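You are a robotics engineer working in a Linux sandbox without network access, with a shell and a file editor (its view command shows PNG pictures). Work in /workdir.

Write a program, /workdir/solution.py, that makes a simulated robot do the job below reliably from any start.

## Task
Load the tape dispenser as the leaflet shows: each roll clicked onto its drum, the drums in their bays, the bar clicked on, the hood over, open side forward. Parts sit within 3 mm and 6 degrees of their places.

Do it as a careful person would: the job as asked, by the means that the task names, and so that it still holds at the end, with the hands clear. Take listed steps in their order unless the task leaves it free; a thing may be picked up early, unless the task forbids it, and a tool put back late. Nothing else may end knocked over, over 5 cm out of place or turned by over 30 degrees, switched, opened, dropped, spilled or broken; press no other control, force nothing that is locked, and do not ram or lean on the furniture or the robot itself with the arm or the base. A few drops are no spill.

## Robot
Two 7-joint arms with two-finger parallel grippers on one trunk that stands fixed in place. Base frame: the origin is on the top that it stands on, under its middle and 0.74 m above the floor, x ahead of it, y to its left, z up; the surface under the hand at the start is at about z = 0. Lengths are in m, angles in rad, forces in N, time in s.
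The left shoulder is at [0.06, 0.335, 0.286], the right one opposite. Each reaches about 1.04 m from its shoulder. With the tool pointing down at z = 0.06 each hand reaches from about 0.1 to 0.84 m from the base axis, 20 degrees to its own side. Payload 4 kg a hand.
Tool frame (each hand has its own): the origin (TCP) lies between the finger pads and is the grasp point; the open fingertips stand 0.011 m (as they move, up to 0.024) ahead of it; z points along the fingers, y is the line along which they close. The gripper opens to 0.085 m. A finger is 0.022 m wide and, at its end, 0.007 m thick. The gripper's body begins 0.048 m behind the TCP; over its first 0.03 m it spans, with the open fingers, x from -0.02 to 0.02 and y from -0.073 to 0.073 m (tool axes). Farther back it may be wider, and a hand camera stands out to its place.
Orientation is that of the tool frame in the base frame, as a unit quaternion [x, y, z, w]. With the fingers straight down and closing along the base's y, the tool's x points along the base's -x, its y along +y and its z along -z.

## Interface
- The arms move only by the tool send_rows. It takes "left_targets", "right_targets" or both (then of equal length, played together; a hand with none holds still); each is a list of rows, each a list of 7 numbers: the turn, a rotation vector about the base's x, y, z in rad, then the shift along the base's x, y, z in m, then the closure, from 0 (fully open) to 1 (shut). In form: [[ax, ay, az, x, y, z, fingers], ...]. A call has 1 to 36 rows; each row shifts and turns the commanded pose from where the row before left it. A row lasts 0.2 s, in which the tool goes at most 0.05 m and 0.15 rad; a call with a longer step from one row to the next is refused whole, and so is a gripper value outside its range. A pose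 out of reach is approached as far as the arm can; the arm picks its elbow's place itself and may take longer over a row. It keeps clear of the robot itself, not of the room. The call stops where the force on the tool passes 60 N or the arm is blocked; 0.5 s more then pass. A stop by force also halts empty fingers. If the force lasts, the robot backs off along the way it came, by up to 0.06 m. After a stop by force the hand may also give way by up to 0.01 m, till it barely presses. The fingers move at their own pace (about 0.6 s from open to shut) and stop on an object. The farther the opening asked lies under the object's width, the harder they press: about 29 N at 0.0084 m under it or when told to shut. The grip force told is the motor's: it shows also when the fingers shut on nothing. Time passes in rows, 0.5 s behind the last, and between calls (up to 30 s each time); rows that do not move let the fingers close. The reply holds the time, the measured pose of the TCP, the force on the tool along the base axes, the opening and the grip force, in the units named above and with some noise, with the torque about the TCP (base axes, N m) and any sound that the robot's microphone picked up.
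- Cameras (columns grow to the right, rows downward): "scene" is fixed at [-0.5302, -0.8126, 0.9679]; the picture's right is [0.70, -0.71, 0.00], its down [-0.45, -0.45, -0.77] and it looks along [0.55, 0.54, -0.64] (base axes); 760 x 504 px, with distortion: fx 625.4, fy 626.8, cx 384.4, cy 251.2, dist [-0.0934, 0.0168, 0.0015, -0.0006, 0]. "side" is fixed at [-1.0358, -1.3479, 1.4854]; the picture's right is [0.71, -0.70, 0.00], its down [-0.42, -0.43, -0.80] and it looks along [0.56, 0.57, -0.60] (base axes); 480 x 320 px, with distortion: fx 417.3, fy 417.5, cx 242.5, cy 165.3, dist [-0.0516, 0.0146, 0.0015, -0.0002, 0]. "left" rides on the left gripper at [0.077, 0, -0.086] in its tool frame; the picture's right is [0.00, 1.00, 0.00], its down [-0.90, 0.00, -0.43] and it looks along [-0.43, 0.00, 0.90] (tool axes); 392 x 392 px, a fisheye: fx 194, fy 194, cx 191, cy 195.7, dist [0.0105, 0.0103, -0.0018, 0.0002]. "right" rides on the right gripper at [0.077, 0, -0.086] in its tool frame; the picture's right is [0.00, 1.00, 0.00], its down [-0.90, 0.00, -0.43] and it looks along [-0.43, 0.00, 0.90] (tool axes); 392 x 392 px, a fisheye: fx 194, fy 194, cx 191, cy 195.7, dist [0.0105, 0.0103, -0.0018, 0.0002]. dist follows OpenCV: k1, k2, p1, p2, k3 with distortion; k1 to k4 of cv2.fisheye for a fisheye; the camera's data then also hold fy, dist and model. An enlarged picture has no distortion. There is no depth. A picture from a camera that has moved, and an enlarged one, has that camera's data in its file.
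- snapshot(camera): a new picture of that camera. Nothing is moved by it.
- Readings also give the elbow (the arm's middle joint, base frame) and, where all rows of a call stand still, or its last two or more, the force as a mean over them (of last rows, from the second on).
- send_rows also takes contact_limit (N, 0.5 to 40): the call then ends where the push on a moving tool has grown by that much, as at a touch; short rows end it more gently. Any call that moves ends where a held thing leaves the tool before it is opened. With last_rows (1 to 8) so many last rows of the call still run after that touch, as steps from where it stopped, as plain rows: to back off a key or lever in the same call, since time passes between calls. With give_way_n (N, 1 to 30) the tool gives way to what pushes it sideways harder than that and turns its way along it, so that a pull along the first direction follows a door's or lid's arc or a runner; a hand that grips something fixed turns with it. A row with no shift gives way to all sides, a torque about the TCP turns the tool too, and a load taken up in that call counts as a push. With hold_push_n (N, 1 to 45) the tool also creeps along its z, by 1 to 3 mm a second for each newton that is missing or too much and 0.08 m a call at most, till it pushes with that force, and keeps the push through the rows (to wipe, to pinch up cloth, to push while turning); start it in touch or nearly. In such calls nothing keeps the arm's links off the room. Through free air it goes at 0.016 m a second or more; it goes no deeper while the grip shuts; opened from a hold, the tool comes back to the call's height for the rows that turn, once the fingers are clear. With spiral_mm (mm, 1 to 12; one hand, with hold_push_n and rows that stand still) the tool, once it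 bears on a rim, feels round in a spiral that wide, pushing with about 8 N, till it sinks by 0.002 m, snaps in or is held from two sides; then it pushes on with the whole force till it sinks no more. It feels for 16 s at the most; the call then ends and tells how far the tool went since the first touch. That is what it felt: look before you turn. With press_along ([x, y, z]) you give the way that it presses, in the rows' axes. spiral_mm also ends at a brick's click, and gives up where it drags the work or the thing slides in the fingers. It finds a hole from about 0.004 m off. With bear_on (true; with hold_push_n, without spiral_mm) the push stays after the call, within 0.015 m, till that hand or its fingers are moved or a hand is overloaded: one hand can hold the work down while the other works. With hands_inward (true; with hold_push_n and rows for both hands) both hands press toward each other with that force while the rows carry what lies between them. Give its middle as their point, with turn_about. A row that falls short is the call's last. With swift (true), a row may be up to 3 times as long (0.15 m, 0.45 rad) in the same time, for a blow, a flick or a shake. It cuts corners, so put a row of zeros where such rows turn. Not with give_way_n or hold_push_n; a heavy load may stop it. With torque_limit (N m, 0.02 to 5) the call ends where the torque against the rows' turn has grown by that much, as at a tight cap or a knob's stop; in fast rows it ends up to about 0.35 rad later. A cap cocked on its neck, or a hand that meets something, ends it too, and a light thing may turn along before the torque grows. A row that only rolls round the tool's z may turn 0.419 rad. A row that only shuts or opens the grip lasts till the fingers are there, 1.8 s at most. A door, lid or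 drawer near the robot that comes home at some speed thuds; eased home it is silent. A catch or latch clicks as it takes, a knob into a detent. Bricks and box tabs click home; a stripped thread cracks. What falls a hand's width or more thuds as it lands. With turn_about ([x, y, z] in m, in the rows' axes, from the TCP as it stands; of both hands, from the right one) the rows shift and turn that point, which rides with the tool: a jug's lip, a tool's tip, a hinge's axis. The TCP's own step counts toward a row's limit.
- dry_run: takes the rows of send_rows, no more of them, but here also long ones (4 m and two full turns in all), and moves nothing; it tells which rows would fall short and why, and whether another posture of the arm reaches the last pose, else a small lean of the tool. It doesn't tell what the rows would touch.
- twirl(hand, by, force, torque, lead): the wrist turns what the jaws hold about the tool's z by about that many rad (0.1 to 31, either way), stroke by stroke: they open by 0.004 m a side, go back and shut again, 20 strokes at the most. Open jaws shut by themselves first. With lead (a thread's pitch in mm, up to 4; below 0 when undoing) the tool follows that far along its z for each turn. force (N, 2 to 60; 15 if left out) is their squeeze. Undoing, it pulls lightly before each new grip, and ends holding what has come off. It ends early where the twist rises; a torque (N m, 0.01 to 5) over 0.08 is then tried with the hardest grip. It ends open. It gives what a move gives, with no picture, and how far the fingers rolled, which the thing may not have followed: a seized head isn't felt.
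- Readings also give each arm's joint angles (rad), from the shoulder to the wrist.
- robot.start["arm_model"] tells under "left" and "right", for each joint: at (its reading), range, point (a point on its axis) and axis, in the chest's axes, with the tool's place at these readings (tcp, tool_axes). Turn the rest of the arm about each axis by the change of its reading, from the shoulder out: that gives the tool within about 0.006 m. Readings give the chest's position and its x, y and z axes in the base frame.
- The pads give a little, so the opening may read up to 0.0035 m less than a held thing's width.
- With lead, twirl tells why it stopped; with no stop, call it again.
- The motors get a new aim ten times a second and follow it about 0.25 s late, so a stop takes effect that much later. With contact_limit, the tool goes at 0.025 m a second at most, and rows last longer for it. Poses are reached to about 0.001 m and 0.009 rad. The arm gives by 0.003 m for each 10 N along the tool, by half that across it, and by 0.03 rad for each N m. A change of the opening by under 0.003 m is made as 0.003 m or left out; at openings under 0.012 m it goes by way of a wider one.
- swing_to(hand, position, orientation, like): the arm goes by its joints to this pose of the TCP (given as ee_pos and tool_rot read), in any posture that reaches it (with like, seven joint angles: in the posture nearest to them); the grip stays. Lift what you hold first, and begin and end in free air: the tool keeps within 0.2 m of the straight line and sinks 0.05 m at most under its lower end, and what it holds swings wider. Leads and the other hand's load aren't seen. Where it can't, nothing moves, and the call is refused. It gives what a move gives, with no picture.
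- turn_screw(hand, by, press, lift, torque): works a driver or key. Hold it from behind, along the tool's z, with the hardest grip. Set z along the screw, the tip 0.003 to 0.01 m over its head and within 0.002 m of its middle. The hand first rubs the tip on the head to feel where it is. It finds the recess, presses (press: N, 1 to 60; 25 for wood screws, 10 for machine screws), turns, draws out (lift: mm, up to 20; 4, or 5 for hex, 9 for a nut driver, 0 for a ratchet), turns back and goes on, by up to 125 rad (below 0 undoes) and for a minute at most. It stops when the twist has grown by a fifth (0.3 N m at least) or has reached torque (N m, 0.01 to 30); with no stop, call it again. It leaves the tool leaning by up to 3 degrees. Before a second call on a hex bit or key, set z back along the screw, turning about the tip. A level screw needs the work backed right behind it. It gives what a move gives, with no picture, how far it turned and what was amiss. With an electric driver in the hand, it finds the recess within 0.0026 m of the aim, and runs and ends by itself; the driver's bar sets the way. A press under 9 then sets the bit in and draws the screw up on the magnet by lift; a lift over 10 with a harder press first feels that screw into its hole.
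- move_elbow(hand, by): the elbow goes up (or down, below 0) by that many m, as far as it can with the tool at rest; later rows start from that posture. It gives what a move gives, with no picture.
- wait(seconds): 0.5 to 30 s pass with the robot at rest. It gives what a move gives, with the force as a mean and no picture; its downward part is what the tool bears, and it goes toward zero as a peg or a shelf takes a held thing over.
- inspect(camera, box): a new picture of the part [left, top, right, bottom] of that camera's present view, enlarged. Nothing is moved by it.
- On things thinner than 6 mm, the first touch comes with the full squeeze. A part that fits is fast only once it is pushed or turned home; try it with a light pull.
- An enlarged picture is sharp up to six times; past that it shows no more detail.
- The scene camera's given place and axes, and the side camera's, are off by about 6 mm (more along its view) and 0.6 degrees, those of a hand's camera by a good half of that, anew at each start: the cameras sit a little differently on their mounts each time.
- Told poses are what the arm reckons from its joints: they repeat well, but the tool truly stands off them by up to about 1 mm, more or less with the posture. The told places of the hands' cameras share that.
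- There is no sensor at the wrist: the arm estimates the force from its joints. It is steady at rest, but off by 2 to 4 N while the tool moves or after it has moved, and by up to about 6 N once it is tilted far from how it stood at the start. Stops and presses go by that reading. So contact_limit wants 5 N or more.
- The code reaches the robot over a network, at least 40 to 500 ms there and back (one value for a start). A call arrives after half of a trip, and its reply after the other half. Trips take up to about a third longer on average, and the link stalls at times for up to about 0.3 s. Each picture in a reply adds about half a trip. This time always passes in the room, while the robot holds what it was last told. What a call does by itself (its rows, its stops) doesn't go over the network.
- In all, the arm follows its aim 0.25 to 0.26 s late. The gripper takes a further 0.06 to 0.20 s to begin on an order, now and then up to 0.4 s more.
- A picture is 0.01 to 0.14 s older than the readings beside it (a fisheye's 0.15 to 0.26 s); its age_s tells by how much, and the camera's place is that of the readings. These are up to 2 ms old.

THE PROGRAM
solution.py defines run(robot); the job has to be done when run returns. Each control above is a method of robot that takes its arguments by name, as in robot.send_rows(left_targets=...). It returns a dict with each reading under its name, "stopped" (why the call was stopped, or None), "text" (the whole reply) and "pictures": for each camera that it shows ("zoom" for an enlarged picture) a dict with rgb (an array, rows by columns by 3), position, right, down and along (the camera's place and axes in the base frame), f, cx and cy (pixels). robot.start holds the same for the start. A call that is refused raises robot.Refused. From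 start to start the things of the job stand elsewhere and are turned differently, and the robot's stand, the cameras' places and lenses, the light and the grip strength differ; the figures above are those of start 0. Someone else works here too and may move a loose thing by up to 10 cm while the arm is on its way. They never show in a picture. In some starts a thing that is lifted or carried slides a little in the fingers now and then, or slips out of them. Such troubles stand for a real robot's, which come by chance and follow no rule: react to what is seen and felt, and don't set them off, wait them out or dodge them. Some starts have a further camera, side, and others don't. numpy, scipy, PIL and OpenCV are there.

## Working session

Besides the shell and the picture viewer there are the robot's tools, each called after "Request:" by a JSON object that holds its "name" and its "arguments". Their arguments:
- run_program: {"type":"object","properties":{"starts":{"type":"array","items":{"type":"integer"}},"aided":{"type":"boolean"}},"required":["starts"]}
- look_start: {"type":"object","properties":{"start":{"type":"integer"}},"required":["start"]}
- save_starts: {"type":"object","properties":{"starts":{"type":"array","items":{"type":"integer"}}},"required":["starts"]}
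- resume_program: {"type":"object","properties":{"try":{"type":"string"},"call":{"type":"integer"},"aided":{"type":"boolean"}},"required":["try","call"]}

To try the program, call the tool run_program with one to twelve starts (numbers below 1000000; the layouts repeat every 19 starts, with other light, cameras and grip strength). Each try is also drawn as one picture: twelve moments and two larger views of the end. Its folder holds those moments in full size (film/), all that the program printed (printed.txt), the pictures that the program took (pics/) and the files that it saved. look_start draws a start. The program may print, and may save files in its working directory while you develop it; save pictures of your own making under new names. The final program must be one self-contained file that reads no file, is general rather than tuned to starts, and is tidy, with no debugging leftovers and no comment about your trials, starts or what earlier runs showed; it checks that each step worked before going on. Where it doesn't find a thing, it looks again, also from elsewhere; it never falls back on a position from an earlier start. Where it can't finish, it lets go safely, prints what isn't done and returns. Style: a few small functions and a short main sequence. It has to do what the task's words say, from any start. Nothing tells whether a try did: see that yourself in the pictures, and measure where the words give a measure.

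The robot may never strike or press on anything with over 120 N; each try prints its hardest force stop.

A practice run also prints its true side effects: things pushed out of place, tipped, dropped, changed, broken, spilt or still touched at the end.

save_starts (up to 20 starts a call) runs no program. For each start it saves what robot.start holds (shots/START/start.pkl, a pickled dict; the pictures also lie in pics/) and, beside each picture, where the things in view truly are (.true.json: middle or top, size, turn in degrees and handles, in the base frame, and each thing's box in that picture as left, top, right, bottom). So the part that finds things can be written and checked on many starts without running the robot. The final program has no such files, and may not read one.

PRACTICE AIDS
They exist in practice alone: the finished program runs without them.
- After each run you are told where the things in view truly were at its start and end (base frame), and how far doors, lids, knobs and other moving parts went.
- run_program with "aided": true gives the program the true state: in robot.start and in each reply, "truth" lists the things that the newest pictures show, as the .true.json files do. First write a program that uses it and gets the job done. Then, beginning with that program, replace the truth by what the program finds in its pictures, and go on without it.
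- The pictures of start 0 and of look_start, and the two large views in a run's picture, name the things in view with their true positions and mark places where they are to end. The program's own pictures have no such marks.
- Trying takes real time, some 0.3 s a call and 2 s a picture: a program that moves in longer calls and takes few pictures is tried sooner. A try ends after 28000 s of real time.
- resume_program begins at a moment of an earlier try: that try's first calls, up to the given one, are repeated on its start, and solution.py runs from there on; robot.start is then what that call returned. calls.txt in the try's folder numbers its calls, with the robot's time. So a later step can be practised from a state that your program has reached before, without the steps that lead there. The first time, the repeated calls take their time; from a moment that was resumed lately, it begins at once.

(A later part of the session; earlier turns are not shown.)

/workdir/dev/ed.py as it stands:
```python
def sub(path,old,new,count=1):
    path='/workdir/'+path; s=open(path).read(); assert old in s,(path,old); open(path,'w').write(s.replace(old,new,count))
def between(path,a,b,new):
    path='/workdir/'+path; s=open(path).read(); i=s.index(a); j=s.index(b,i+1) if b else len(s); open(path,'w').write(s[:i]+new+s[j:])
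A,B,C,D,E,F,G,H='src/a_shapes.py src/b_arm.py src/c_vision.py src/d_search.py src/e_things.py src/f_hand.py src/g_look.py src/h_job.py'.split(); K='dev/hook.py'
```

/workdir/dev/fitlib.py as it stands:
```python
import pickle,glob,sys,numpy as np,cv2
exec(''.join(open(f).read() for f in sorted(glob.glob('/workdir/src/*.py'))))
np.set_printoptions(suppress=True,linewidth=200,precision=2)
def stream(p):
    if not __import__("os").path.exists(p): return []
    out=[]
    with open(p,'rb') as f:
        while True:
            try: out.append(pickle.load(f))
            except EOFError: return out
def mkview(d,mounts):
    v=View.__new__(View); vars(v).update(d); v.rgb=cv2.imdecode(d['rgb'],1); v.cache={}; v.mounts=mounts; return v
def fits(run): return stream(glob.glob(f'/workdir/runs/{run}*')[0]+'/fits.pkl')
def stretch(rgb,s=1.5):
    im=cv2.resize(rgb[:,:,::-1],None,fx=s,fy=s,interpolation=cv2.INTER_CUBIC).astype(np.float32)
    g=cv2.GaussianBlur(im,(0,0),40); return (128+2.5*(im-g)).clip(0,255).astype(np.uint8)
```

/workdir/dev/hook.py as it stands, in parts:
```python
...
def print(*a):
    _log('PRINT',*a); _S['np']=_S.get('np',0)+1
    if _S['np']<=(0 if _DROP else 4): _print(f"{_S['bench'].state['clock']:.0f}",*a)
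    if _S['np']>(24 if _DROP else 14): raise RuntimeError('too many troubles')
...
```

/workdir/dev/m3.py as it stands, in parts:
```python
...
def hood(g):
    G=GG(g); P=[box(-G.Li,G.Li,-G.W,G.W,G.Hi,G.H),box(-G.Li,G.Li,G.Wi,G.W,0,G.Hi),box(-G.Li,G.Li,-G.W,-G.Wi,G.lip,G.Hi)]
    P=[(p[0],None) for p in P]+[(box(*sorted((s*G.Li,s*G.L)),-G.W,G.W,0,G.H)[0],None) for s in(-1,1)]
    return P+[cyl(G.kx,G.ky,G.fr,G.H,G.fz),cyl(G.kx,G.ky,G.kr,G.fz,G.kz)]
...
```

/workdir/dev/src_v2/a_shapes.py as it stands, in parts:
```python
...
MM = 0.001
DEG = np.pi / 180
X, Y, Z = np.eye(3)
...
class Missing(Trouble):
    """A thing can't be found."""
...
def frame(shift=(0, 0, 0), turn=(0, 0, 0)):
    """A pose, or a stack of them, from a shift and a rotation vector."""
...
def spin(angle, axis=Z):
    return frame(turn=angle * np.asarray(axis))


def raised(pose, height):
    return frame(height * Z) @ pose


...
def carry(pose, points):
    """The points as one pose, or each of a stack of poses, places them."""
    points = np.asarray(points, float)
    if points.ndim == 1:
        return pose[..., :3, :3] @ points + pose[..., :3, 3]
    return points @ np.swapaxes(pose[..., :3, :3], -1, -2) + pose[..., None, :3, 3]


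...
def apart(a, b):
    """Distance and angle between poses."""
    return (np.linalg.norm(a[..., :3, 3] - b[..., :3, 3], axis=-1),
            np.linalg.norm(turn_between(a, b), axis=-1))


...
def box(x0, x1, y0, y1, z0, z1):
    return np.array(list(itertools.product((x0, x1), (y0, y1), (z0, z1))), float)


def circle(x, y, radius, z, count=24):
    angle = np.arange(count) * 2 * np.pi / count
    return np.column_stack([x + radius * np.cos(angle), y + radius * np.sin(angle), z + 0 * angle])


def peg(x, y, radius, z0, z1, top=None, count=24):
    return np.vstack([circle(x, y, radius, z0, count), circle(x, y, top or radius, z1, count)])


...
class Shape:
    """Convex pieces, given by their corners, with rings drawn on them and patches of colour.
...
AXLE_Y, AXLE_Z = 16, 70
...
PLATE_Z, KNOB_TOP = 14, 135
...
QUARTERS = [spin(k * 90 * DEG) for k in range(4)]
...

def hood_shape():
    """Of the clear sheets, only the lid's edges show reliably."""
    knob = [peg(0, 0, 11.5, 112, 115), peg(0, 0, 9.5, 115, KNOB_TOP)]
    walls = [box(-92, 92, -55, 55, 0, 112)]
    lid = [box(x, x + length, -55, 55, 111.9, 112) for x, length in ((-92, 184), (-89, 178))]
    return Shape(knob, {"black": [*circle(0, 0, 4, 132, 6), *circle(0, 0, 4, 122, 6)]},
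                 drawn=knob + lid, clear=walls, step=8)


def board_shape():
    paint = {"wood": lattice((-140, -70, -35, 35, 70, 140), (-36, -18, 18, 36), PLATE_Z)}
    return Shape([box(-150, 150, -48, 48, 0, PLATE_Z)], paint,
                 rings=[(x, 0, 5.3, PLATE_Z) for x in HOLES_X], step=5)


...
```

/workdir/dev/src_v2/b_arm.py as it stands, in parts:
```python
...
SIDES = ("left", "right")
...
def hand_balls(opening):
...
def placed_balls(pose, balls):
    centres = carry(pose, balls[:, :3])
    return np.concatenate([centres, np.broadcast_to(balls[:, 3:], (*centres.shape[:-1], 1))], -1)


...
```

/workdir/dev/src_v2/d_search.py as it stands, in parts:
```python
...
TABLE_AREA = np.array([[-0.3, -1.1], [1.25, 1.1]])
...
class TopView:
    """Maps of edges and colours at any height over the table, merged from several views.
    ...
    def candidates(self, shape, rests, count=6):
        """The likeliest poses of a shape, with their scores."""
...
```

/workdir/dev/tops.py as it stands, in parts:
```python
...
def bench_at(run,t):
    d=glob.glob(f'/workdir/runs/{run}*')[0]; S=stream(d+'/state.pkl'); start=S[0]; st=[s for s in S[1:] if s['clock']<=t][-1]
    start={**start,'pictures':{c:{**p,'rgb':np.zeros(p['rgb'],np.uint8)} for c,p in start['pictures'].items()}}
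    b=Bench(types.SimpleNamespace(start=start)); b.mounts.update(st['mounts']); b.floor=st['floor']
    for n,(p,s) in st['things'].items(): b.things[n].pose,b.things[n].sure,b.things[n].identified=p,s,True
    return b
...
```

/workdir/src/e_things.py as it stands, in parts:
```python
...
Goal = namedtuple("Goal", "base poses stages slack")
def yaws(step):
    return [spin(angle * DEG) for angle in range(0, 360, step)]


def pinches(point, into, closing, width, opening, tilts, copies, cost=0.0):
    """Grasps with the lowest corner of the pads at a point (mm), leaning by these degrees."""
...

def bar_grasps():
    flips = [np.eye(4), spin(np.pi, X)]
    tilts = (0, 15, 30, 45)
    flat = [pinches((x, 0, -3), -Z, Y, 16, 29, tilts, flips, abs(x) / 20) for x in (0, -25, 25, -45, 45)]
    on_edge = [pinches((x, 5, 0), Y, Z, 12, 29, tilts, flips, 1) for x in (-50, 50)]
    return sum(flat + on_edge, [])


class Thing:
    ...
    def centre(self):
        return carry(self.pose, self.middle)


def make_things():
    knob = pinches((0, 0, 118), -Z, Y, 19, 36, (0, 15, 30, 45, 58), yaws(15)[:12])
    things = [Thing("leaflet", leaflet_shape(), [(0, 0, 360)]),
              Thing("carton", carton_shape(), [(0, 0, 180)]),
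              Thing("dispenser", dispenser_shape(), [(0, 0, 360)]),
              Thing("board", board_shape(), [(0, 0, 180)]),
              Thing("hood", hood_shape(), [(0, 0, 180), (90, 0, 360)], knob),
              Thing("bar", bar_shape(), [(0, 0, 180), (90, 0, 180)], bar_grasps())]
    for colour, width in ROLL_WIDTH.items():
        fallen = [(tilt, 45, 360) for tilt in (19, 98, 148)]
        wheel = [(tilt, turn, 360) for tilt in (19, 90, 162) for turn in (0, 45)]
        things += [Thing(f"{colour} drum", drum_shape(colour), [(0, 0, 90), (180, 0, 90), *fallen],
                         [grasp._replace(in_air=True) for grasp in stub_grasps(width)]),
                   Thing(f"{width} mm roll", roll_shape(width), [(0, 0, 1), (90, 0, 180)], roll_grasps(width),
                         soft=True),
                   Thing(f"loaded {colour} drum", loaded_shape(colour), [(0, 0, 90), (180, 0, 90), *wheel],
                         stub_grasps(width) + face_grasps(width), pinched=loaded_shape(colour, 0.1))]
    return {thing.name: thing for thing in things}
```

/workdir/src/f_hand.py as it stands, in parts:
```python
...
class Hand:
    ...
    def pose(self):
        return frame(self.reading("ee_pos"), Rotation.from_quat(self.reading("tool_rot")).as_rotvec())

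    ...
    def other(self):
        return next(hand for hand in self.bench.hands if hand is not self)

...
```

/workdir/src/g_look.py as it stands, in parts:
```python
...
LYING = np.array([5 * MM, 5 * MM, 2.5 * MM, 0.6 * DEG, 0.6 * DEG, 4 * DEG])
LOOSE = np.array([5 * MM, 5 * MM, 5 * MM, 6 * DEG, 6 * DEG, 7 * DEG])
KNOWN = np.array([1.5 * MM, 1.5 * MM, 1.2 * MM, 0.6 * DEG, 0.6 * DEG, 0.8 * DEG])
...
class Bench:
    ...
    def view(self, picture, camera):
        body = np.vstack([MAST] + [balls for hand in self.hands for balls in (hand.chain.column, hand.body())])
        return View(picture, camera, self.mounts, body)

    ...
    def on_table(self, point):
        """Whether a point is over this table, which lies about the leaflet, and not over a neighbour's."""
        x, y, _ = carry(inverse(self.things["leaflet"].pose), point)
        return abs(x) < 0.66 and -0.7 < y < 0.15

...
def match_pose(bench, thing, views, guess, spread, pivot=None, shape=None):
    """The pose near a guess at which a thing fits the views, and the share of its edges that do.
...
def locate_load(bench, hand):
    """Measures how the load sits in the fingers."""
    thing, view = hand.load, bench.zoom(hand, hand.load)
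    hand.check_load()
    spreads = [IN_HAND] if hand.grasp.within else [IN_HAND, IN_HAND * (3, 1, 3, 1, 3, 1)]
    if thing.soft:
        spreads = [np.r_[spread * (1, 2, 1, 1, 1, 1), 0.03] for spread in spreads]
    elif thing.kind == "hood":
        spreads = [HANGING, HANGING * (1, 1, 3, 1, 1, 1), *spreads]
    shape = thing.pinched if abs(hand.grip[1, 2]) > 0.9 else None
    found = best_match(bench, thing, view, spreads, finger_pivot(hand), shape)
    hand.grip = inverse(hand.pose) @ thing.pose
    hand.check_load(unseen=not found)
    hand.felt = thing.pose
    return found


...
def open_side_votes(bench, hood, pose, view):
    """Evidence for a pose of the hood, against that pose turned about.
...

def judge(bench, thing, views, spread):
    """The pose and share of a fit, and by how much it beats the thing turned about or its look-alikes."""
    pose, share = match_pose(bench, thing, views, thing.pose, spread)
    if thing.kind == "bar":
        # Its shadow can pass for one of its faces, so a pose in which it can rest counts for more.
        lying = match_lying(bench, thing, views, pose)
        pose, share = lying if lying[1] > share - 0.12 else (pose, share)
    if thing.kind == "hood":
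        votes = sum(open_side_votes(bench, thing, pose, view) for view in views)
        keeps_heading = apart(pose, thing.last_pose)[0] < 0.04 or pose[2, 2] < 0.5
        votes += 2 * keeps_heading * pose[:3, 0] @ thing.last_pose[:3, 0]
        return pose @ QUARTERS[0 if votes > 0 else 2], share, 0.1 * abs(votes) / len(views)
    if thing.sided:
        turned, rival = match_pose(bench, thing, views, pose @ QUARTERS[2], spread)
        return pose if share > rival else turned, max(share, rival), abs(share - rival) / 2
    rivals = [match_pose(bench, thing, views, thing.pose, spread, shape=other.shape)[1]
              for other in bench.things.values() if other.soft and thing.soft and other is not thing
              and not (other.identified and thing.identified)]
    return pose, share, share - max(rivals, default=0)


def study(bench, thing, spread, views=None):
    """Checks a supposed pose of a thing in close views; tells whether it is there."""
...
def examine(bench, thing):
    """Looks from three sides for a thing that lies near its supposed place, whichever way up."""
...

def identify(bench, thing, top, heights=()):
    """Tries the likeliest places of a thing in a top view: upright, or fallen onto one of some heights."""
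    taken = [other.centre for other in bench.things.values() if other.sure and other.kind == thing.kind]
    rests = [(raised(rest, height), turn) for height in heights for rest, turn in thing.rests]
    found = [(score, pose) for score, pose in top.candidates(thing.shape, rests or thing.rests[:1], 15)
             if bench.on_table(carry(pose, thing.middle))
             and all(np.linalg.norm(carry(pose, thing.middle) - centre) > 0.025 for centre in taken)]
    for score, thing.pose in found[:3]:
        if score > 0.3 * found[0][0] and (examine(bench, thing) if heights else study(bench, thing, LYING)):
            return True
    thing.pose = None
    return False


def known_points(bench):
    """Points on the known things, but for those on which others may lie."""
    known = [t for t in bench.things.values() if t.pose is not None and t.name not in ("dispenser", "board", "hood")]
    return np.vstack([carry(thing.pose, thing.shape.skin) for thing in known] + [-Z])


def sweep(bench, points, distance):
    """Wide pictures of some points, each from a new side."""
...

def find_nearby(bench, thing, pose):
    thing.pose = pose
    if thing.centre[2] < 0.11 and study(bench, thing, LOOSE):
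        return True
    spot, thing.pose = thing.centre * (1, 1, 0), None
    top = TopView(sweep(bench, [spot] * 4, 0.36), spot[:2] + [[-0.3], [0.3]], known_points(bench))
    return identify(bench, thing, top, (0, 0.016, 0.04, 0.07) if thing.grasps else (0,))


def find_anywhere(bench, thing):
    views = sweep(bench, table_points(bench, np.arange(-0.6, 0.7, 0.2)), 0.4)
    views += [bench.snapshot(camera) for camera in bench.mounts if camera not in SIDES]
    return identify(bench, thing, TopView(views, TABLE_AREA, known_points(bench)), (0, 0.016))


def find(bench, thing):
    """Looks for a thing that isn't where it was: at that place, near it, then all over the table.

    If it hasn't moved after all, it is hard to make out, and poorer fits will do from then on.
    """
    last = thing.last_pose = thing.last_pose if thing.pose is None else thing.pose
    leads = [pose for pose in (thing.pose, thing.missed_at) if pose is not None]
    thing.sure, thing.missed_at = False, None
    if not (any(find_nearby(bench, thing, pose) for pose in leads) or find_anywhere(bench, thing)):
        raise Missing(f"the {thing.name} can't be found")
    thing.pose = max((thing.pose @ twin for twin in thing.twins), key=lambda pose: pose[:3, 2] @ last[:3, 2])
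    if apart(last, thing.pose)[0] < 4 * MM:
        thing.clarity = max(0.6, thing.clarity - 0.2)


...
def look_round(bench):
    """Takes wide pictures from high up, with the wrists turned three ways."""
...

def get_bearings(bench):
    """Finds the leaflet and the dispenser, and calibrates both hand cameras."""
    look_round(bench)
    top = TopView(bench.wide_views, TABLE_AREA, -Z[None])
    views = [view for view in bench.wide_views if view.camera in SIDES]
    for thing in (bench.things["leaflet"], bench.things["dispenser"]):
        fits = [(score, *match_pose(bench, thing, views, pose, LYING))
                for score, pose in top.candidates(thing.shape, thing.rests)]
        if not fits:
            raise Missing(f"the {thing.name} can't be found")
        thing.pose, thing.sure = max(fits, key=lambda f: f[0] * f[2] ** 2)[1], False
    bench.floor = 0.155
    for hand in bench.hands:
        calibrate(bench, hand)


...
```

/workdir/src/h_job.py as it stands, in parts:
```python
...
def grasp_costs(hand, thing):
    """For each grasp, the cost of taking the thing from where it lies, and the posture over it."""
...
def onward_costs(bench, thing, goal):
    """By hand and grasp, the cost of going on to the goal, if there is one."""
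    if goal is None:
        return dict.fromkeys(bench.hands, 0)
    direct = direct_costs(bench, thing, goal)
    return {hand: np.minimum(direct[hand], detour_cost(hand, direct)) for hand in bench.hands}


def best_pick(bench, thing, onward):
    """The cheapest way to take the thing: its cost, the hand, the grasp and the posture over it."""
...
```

```bash
cd /workdir && cat > /tmp/e.py <<'E'
exec(open('/workdir/dev/ed.py').read())
between(A,'def hood_shape():','def board_shape','''KNOB = [peg(0, 0, 11.5, 112, 115), peg(0, 0, 9.5, 115, KNOB_TOP)]


def hood_shape():
    """Of the clear sheets, only the lid's edges show reliably."""
    walls = [box(-92, 92, -55, 55, 0, 112)]
    lid = [box(x, x + length, -55, 55, 111.9, 112) for x, length in ((-92, 184), (-89, 178))]
    return Shape(KNOB, {"black": [*circle(0, 0, 4, 132, 6), *circle(0, 0, 4, 122, 6)]},
                 drawn=KNOB + lid, clear=walls, step=8)


''')
sub(E,'''def bar_grasps():''','''def knob_grasps():
    """From above; or nearly across the knob, for a hood that has toppled."""
    across = pinches((0, 6, 127), carry(spin(-15 * DEG, X), Y), X, 19, 36, (0,), QUARTERS[::2], 2)
    return pinches((0, 0, 118), -Z, Y, 19, 36, (0, 15, 30, 45, 58), yaws(15)[:12]) + across


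def bar_grasps():''')
sub(E,'''    knob = pinches((0, 0, 118), -Z, Y, 19, 36, (0, 15, 30, 45, 58), yaws(15)[:12])
''','')
sub(E,'(90, 0, 360)], knob)','(90, 0, 360)], knob_grasps())')
sub(G,'''    if thing.kind == "hood":
        votes = sum(open_side_votes(bench, thing, pose, view) for view in views)
        keeps_heading = apart(pose, thing.last_pose)[0] < 0.04 or pose[2, 2] < 0.5
        votes += 2 * keeps_heading * pose[:3, 0] @ thing.last_pose[:3, 0]
        return pose @ QUARTERS[0 if votes > 0 else 2], share, 0.1 * abs(votes) / len(views)
''','''    if thing.kind == "hood":
        return judge_hood(bench, thing, views, pose, share)
''')
sub(G,'''def judge(bench, thing''','''def judge_hood(bench, hood, views, pose, share):
    """Settles which side is the open one. Any long edges can pass for a toppled hood, so there the knob counts more."""
    toppled = pose[2, 2] < 0.9
    if toppled:
        share = (share + match_pose(bench, hood, views, pose, 0.3 * KNOWN, shape=Shape(KNOB, {}, step=4))[1]) / 2
    votes = sum(open_side_votes(bench, hood, pose, view) for view in views)
    if toppled or apart(pose, hood.last_pose)[0] < 0.04:
        votes += 2 * pose[:3, 0] @ hood.last_pose[:3, 0]
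    return pose @ QUARTERS[0 if votes > 0 else 2], share, 0.1 * abs(votes) / len(views)


def judge(bench, thing''')
between(G,'def identify(','def known_points','''def likeliest(bench, thing, views, found):
    """Scored poses, corrected by wide views and weighed by how well they fit them, the best first."""
    fits = [(score, *match_pose(bench, thing, views, pose, LYING)) for score, pose in found]
    return sorted(((score * share ** 2, pose) for score, pose, share in fits), key=lambda entry: -entry[0])


def identify(bench, thing, top, heights=()):
    """Tries the likeliest places of a thing in a top view: upright, or fallen onto one of some heights."""
    taken = [other.centre for other in bench.things.values() if other.sure and other.kind == thing.kind]
    rests = [(raised(rest, height), turn) for height in heights for rest, turn in thing.rests]
    found = [(score, pose) for score, pose in top.candidates(thing.shape, rests or thing.rests[:1], 12)
             if bench.on_table(carry(pose, thing.middle))
             and all(np.linalg.norm(carry(pose, thing.middle) - centre) > 0.025 for centre in taken)]
    if heights and thing.sided:
        found = likeliest(bench, thing, [view for view in top.views if view.camera in SIDES], found)
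    for score, thing.pose in found[:3]:
        if score > 0.3 * found[0][0] and (examine(bench, thing) if heights else study(bench, thing, LYING)):
            return True
    thing.pose = None
    return False


''')
between(G,'def find_nearby(','def find_anywhere','''def find_nearby(bench, thing, pose):
    thing.pose = pose
    if thing.centre[2] < 0.11 and study(bench, thing, LOOSE):
        return True
    spot, thing.pose = thing.centre * (1, 1, 0), None
    spots, heights = [spot] * 4, (0, 0.016, 0.04, 0.07) if thing.grasps else (0,)
    if thing.kind == "hood":
        spots, heights = [spot] * 2 + [spot + side * 0.14 * pose[:3, 1] * (1, 1, 0) for side in (1, 1, -1, -1)], (0,)
    top = TopView(sweep(bench, spots, 0.36), spot[:2] + [[-0.3], [0.3]], known_points(bench))
    return identify(bench, thing, top, heights)


''')
sub(G,'''    leads = [pose for pose in (thing.pose, thing.missed_at) if pose is not None]
''','''    leads = [] if thing.pose is None else [thing.pose]
    if thing.missed_at is not None and np.linalg.norm((thing.missed_at - last)[:2, 3]) > 0.1:
        leads.append(thing.missed_at)
''')
between(G,'def get_bearings(bench):','    bench.floor = 0.155','''def get_bearings(bench):
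    """Finds the dispenser and the leaflet that stands by it, and calibrates both hand cameras."""
    look_round(bench)
    top = TopView(bench.wide_views, TABLE_AREA, -Z[None])
    views = [view for view in bench.wide_views if view.camera in SIDES]
    dispenser = bench.things["dispenser"]
    for thing in (dispenser, bench.things["leaflet"]):
        found = [(score, pose) for score, pose in top.candidates(thing.shape, thing.rests)
                 if thing is dispenser or apart(pose, dispenser.pose)[0] < 0.65]
        if not found:
            raise Missing(f"the {thing.name} can't be found")
        thing.pose, thing.sure = likeliest(bench, thing, views, found)[0][1], False
''')
E
python3 /tmp/e.py; cat > /tmp/a.py <<'E'
exec(open('/workdir/dev/tops.py').read())
for run,t in (('062_start125',460),('062_start126',310)):
    b=bench_at(run,t); hood=b.things['hood']; seat = frame((0, AXLE_Y * MM, PLATE_Z * MM))
    goal = Goal(b.things["dispenser"], [seat], (0.12, 0.078, 0.014, -0.005), 7.5 * MM)
    print(run,hood.centre,'knob dir',hood.pose[:3,2],'leaflet',b.things['leaflet'].pose[:3,3])
    for h in b.hands:
        c,j=grasp_costs(h,hood); k=np.flatnonzero(c<np.inf); print(h.side,[(i,len(c),round(c[i],1),round(np.degrees(np.arccos(-hood.grasps[i].tool[2,2])))) for i in k])
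    print(best_pick(b,hood,onward_costs(b,hood,goal))[0])
g=knob_grasps()
for x in g[-4:]:
    B=placed_balls(x.tool,hand_balls(0.036)); q=np.abs(B[:,:3]-[0,0,.056])-[.092,.055,.056]; d=np.linalg.norm(q.clip(0),axis=1)-B[:,3]; print(x.tool[:3,3]*1000,x.tool[:3,2],d.min()*1000)
E
python3 /tmp/a.py
```

```text
062_start125 [0.45 0.06 0.05] knob dir [ 0.22  0.98 -0.  ] leaflet [0.59 0.33 0.01]
left [(np.int64(216), 220, np.float64(3.6), 75), (np.int64(218), 220, np.float64(3.8), 75)]
right [(np.int64(216), 220, np.float64(3.7), 75), (np.int64(218), 220, np.float64(4.5), 75)]
8.948779216384438
062_start126 [ 0.49 -0.13  0.05] knob dir [ 0.96 -0.27  0.  ] leaflet [0.58 0.18 0.  ]
left []
right []
inf
[  0.   -17.72 133.36] [ 0.    0.97 -0.26] 4.570379927737641
[  0.    17.72 133.36] [-0.   -0.97 -0.26] 4.570379927737641
[  0.   -17.72 133.36] [ 0.    0.97 -0.26] 4.570379927737641
[  0.    17.72 133.36] [-0.   -0.97 -0.26] 4.570379927737641
```

```bash
cd /workdir; ./mk.sh; wc -l solution.py src/*.py; python3 -m pyflakes src/*.py 2>/dev/null | grep -v "undefined name" | head; awk 'length>120{print FILENAME": "FNR}' src/*.py; cat mk.sh; ls tries 2>/dev/null | tail -5; ls
```

```text
2180 solution.py
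  2180 solution.py
   297 src/a_shapes.py
   112 src/b_arm.py
   163 src/c_vision.py
   139 src/d_search.py
   126 src/e_things.py
   282 src/f_hand.py
   463 src/g_look.py
   499 src/h_job.py
  4261 total
#!/bin/bash
cd /workdir; if [ "$1" = final ]; then cat src/*.py > solution.py; else cat src/*.py dev/hook.py > solution.py; fi
if [ "$1" = drop ]; then sed -i "s/^#DROP/_DROP=lambda t: $2/" solution.py; fi
python3 -m py_compile solution.py && (python3 -m pyflakes solution.py 2>/dev/null | head); wc -l solution.py
__pycache__
dev
mk.sh
mont.py
pics
runs
shots
solution.py
src
start0
truth.py
view
```

Request:
{"name": "run_program", "arguments": {"starts": [122,128,129,130,131,132,133,134], "aided": true}}

```text
start 122: the program ran to its end; ended at 932 s after 454 calls; force stops 0; side effects: none; picture: runs/063_start122/film.png
truly, at the start (base frame, m): bench tape dispenser middle [0.321, -0.28, 0.042], turned 176.0 degrees; yellow drum middle [0.396, 0.127, 0.023], turned -90.0 degrees; red drum middle [0.397, 0.025, 0.029], turned -90.0 degrees; blue drum middle [0.397, -0.077, 0.035], turned -90.0 degrees; clear dust hood middle [0.369, -0.561, 0.068], turned -5.0 degrees; narrow tape roll middle [0.121, 0.1, 0.006], turned -51.0 degrees; medium tape roll middle [0.238, -0.073, 0.012], turned 120.0 degrees; wide tape roll middle [0.157, -0.468, 0.018], turned 29.0 degrees; tape rest bar middle [0.172, -0.734, 0.006], turned -130.0 degrees; loading board middle [0.397, 0.025, 0.007], turned -90.0 degrees; leaflet middle [0.598, -0.307, 0.133], turned -89.0 degrees; sealed tape carton middle [0.61, 0.23, 0.055], turned -84.0 degrees
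truly, at the end (base frame, m): bench tape dispenser middle [0.321, -0.28, 0.042], turned 176.0 degrees; yellow drum middle [0.379, -0.3, 0.07], turned 86.0 degrees; red drum middle [0.331, -0.297, 0.07], turned 86.0 degrees; blue drum middle [0.271, -0.293, 0.07], turned -94.0 degrees; clear dust hood middle [0.319, -0.296, 0.082], turned 176.0 degrees; narrow tape roll middle [0.379, -0.3, 0.07], turned 86.0 degrees; medium tape roll middle [0.331, -0.297, 0.07], turned -94.0 degrees; wide tape roll middle [0.271, -0.293, 0.07], turned 86.0 degrees; tape rest bar middle [0.326, -0.211, 0.058], turned -4.0 degrees; leaflet middle [0.598, -0.307, 0.133], turned -89.0 degrees; loading board middle [0.397, 0.025, 0.007], turned -89.0 degrees
774 the hood isn't where it was; trying again
troubles 1

start 128: the program ran to its end; ended at 804 s after 441 calls; force stops 0; side effects: none; picture: runs/063_start128/film.png
truly, at the start (base frame, m): bench tape dispenser middle [0.37, -0.01, 0.042], turned -86.0 degrees; yellow drum middle [0.377, 0.415, 0.023], turned -82.0 degrees; red drum middle [0.391, 0.314, 0.029], turned -82.0 degrees; blue drum middle [0.214, 0.11, 0.031], turned -118.0 degrees; clear dust hood middle [0.419, -0.241, 0.068], turned 96.0 degrees; narrow tape roll middle [0.19, 0.393, 0.006], turned -79.0 degrees; medium tape roll middle [0.014, 0.199, 0.012], turned -1.0 degrees; wide tape roll middle [0.181, -0.051, 0.018], turned 49.0 degrees; tape rest bar middle [0.267, -0.501, 0.006], turned 93.0 degrees; leaflet middle [0.603, -0.012, 0.133], turned -88.0 degrees; loading board middle [0.391, 0.314, 0.007], turned -82.0 degrees
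truly, at the end (base frame, m): bench tape dispenser middle [0.37, -0.01, 0.042], turned -86.0 degrees; yellow drum middle [0.382, 0.052, 0.07], turned 4.0 degrees; red drum middle [0.385, 0.004, 0.07], turned -176.0 degrees; blue drum middle [0.39, -0.056, 0.07], turned 4.0 degrees; clear dust hood middle [0.387, -0.008, 0.082], turned -86.0 degrees; narrow tape roll middle [0.382, 0.052, 0.07], turned 4.0 degrees; medium tape roll middle [0.385, 0.004, 0.07], turned -176.0 degrees; wide tape roll middle [0.39, -0.056, 0.07], turned -176.0 degrees; tape rest bar middle [0.3, -0.015, 0.058], turned 94.0 degrees; leaflet middle [0.603, -0.012, 0.133], turned -88.0 degrees; loading board middle [0.391, 0.315, 0.007], turned -82.0 degrees
troubles 0

start 129: the program ran to its end; ended at 874 s after 475 calls; force stops 0; side effects: none; picture: runs/063_start129/film.png
truly, at the start (base frame, m): bench tape dispenser middle [0.297, 0.162, 0.042], turned 130.0 degrees; yellow drum middle [0.445, 0.385, 0.019], turned -82.0 degrees; red drum middle [0.579, 0.287, 0.029], turned -138.0 degrees; blue drum middle [0.503, 0.219, 0.035], turned -138.0 degrees; clear dust hood middle [0.11, -0.069, 0.068], turned 49.0 degrees; narrow tape roll middle [0.468, 0.575, 0.006], turned -109.0 degrees; medium tape roll middle [0.291, 0.423, 0.012], turned 114.0 degrees; wide tape roll middle [0.039, 0.142, 0.018], turned 64.0 degrees; tape rest bar middle [0.023, -0.164, 0.006], turned 140.0 degrees; leaflet middle [0.4, -0.093, 0.133], turned -135.0 degrees
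truly, at the end (base frame, m): bench tape dispenser middle [0.297, 0.162, 0.042], turned 130.0 degrees; yellow drum middle [0.323, 0.106, 0.07], turned 40.0 degrees; red drum middle [0.292, 0.142, 0.07], turned 40.0 degrees; blue drum middle [0.254, 0.189, 0.07], turned 40.0 degrees; clear dust hood middle [0.284, 0.152, 0.082], turned 130.0 degrees; narrow tape roll middle [0.323, 0.106, 0.07], turned 40.0 degrees; medium tape roll middle [0.292, 0.142, 0.07], turned -140.0 degrees; wide tape roll middle [0.254, 0.189, 0.07], turned 40.0 degrees; tape rest bar middle [0.351, 0.207, 0.058], turned -50.0 degrees; leaflet middle [0.4, -0.093, 0.133], turned -135.0 degrees; loading board middle [0.58, 0.287, 0.007], turned -138.0 degrees
troubles 0

start 130: the program ran to its end; ended at 905 s after 495 calls; force stops 0; side effects: none; picture: runs/063_start130/film.png
truly, at the start (base frame, m): bench tape dispenser middle [0.298, -0.282, 0.042], turned 28.0 degrees; yellow drum middle [0.35, 0.166, 0.023], turned -89.0 degrees; red drum middle [0.351, 0.064, 0.029], turned -89.0 degrees; blue drum middle [0.478, 0.052, 0.031], turned -55.0 degrees; clear dust hood middle [0.351, -0.492, 0.068], turned -8.0 degrees; narrow tape roll middle [0.187, 0.093, 0.006], turned -23.0 degrees; medium tape roll middle [0.181, -0.042, 0.012], turned -176.0 degrees; wide tape roll middle [0.155, -0.556, 0.018], turned 163.0 degrees; tape rest bar middle [0.32, -0.741, 0.006], turned -112.0 degrees; leaflet middle [0.594, -0.228, 0.133], turned -86.0 degrees; loading board middle [0.351, 0.064, 0.007], turned -89.0 degrees
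truly, at the end (base frame, m): bench tape dispenser middle [0.298, -0.282, 0.042], turned 28.0 degrees; yellow drum middle [0.238, -0.295, 0.07], turned -62.0 degrees; red drum middle [0.28, -0.274, 0.07], turned -62.0 degrees; blue drum middle [0.334, -0.246, 0.07], turned 118.0 degrees; clear dust hood middle [0.29, -0.267, 0.082], turned 28.0 degrees; narrow tape roll middle [0.238, -0.295, 0.07], turned 118.0 degrees; medium tape roll middle [0.28, -0.274, 0.07], turned -62.0 degrees; wide tape roll middle [0.334, -0.246, 0.07], turned 118.0 degrees; tape rest bar middle [0.331, -0.344, 0.058], turned 28.0 degrees; leaflet middle [0.594, -0.228, 0.133], turned -86.0 degrees; loading board middle [0.351, 0.064, 0.007], turned -89.0 degrees
782 the hood slipped out; trying again
troubles 1

start 131: the program ran to its end; ended at 765 s after 432 calls; force stops 0; side effects: none; picture: runs/063_start131/film.png
truly, at the start (base frame, m): bench tape dispenser middle [0.244, 0.116, 0.042], turned -93.0 degrees; yellow drum middle [0.544, 0.384, 0.019], turned 14.0 degrees; red drum middle [0.355, 0.39, 0.029], turned -90.0 degrees; blue drum middle [0.355, 0.288, 0.035], turned -90.0 degrees; clear dust hood middle [0.348, -0.125, 0.068], turned -93.0 degrees; narrow tape roll middle [0.075, 0.474, 0.006], turned 33.0 degrees; medium tape roll middle [0.207, 0.325, 0.012], turned 37.0 degrees; wide tape roll middle [0.36, -0.347, 0.018], turned -17.0 degrees; tape rest bar middle [0.16, -0.216, 0.006], turned 1.0 degrees; leaflet middle [0.548, 0.096, 0.133], turned -88.0 degrees; loading board middle [0.355, 0.39, 0.007], turned -90.0 degrees; sealed tape carton middle [0.61, 0.63, 0.055], turned -84.0 degrees
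truly, at the end (base frame, m): bench tape dispenser middle [0.244, 0.116, 0.042], turned -93.0 degrees; yellow drum middle [0.263, 0.175, 0.07], turned -3.0 degrees; red drum middle [0.26, 0.127, 0.07], turned -2.0 degrees; blue drum middle [0.258, 0.067, 0.07], turned -2.0 degrees; clear dust hood middle [0.259, 0.115, 0.082], turned -93.0 degrees; narrow tape roll middle [0.263, 0.175, 0.07], turned -3.0 degrees; medium tape roll middle [0.26, 0.127, 0.07], turned 178.0 degrees; wide tape roll middle [0.258, 0.067, 0.07], turned 178.0 degrees; tape rest bar middle [0.174, 0.119, 0.058], turned -92.0 degrees; leaflet middle [0.548, 0.096, 0.133], turned -88.0 degrees; loading board middle [0.355, 0.39, 0.007], turned -90.0 degrees
troubles 0

start 132: the program ran to its end; ended at 1777 s after 799 calls; force stops 0; side effects: none; picture: runs/063_start132/film.png
truly, at the start (base frame, m): bench tape dispenser middle [0.473, -0.058, 0.042], turned -11.0 degrees; yellow drum middle [0.986, -0.062, 0.019], turned 93.0 degrees; red drum middle [0.779, -0.053, 0.029], turned -176.0 degrees; blue drum middle [0.677, -0.06, 0.035], turned -176.0 degrees; clear dust hood middle [0.217, -0.078, 0.068], turned -101.0 degrees; narrow tape roll middle [0.458, 0.138, 0.006], turned 76.0 degrees; medium tape roll middle [0.734, 0.117, 0.012], turned 17.0 degrees; wide tape roll middle [0.387, 0.27, 0.018], turned -160.0 degrees; tape rest bar middle [0.214, 0.058, 0.006], turned 177.0 degrees; leaflet middle [0.534, -0.301, 0.133], turned -176.0 degrees
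truly, at the end (base frame, m): bench tape dispenser middle [0.473, -0.058, 0.042], turned -11.0 degrees; yellow drum middle [0.417, -0.032, 0.07], turned 80.0 degrees; red drum middle [0.464, -0.04, 0.07], turned 79.0 degrees; blue drum middle [0.523, -0.052, 0.07], turned 79.0 degrees; clear dust hood middle [0.097, -0.077, 0.055], turned -105.0 degrees; narrow tape roll middle [0.417, -0.032, 0.07], turned 80.0 degrees; medium tape roll middle [0.464, -0.04, 0.07], turned -101.0 degrees; wide tape roll middle [0.523, -0.052, 0.07], turned 79.0 degrees; tape rest bar middle [0.46, -0.127, 0.058], turned 169.0 degrees; loading board middle [0.784, -0.053, 0.007], turned -177.0 degrees; leaflet middle [0.534, -0.301, 0.133], turned -176.0 degrees
633 the 36 mm roll slipped out; trying again
863 the hood slipped out; trying again
1131 the hood can't be found; beginning the step anew
1250 the hood can't be found; beginning the step anew
troubles 7

start 133: the program ran to its end; ended at 795 s after 411 calls; force stops 0; side effects: none; picture: runs/063_start133/film.png
truly, at the start (base frame, m): bench tape dispenser middle [0.244, -0.004, 0.042], turned 168.0 degrees; yellow drum middle [0.416, 0.412, 0.023], turned -105.0 degrees; red drum middle [0.389, 0.314, 0.029], turned -105.0 degrees; blue drum middle [0.362, 0.216, 0.035], turned -105.0 degrees; clear dust hood middle [0.394, -0.315, 0.068], turned -96.0 degrees; narrow tape roll middle [0.22, 0.457, 0.006], turned -78.0 degrees; medium tape roll middle [0.194, 0.219, 0.012], turned 33.0 degrees; wide tape roll middle [0.167, -0.235, 0.018], turned -107.0 degrees; tape rest bar middle [0.168, -0.464, 0.006], turned -44.0 degrees; leaflet middle [0.603, 0.048, 0.133], turned -93.0 degrees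; loading board middle [0.389, 0.314, 0.007], turned -105.0 degrees
truly, at the end (base frame, m): bench tape dispenser middle [0.244, -0.004, 0.042], turned 168.0 degrees; yellow drum middle [0.3, -0.033, 0.07], turned -102.0 degrees; red drum middle [0.252, -0.022, 0.07], turned -102.0 degrees; blue drum middle [0.194, -0.01, 0.07], turned -102.0 degrees; clear dust hood middle [0.241, -0.019, 0.082], turned 168.0 degrees; narrow tape roll middle [0.3, -0.033, 0.07], turned -102.0 degrees; medium tape roll middle [0.252, -0.022, 0.07], turned 78.0 degrees; wide tape roll middle [0.194, -0.01, 0.07], turned 78.0 degrees; tape rest bar middle [0.259, 0.064, 0.058], turned 168.0 degrees; loading board middle [0.389, 0.314, 0.007], turned -105.0 degrees; leaflet middle [0.603, 0.048, 0.133], turned -93.0 degrees
troubles 0

start 134: the program ran to its end; ended at 782 s after 459 calls; force stops 0; side effects: none; picture: runs/063_start134/film.png
truly, at the start (base frame, m): bench tape dispenser middle [0.3, -0.263, 0.042], turned 84.0 degrees; yellow drum middle [0.362, 0.307, 0.023], turned -91.0 degrees; red drum middle [0.43, -0.048, 0.025], turned 6.0 degrees; blue drum middle [0.326, -0.067, 0.031], turned -104.0 degrees; clear dust hood middle [0.294, -0.617, 0.068], turned 15.0 degrees; narrow tape roll middle [0.19, 0.234, 0.006], turned -79.0 degrees; medium tape roll middle [0.156, 0.079, 0.012], turned 23.0 degrees; wide tape roll middle [0.029, -0.207, 0.018], turned 100.0 degrees; tape rest bar middle [0.204, -0.45, 0.006], turned 36.0 degrees; leaflet middle [0.602, -0.129, 0.133], turned -93.0 degrees
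truly, at the end (base frame, m): bench tape dispenser middle [0.3, -0.263, 0.042], turned 84.0 degrees; yellow drum middle [0.277, -0.321, 0.07], turned 174.0 degrees; red drum middle [0.282, -0.273, 0.07], turned 173.0 degrees; blue drum middle [0.289, -0.213, 0.07], turned 174.0 degrees; clear dust hood middle [0.285, -0.262, 0.082], turned 84.0 degrees; narrow tape roll middle [0.277, -0.321, 0.07], turned 174.0 degrees; medium tape roll middle [0.282, -0.273, 0.07], turned 173.0 degrees; wide tape roll middle [0.289, -0.213, 0.07], turned -6.0 degrees; tape rest bar middle [0.369, -0.271, 0.058], turned 84.0 degrees; leaflet middle [0.602, -0.129, 0.133], turned -93.0 degrees; loading board middle [0.361, 0.205, 0.007], turned -91.0 degrees
troubles 0
```

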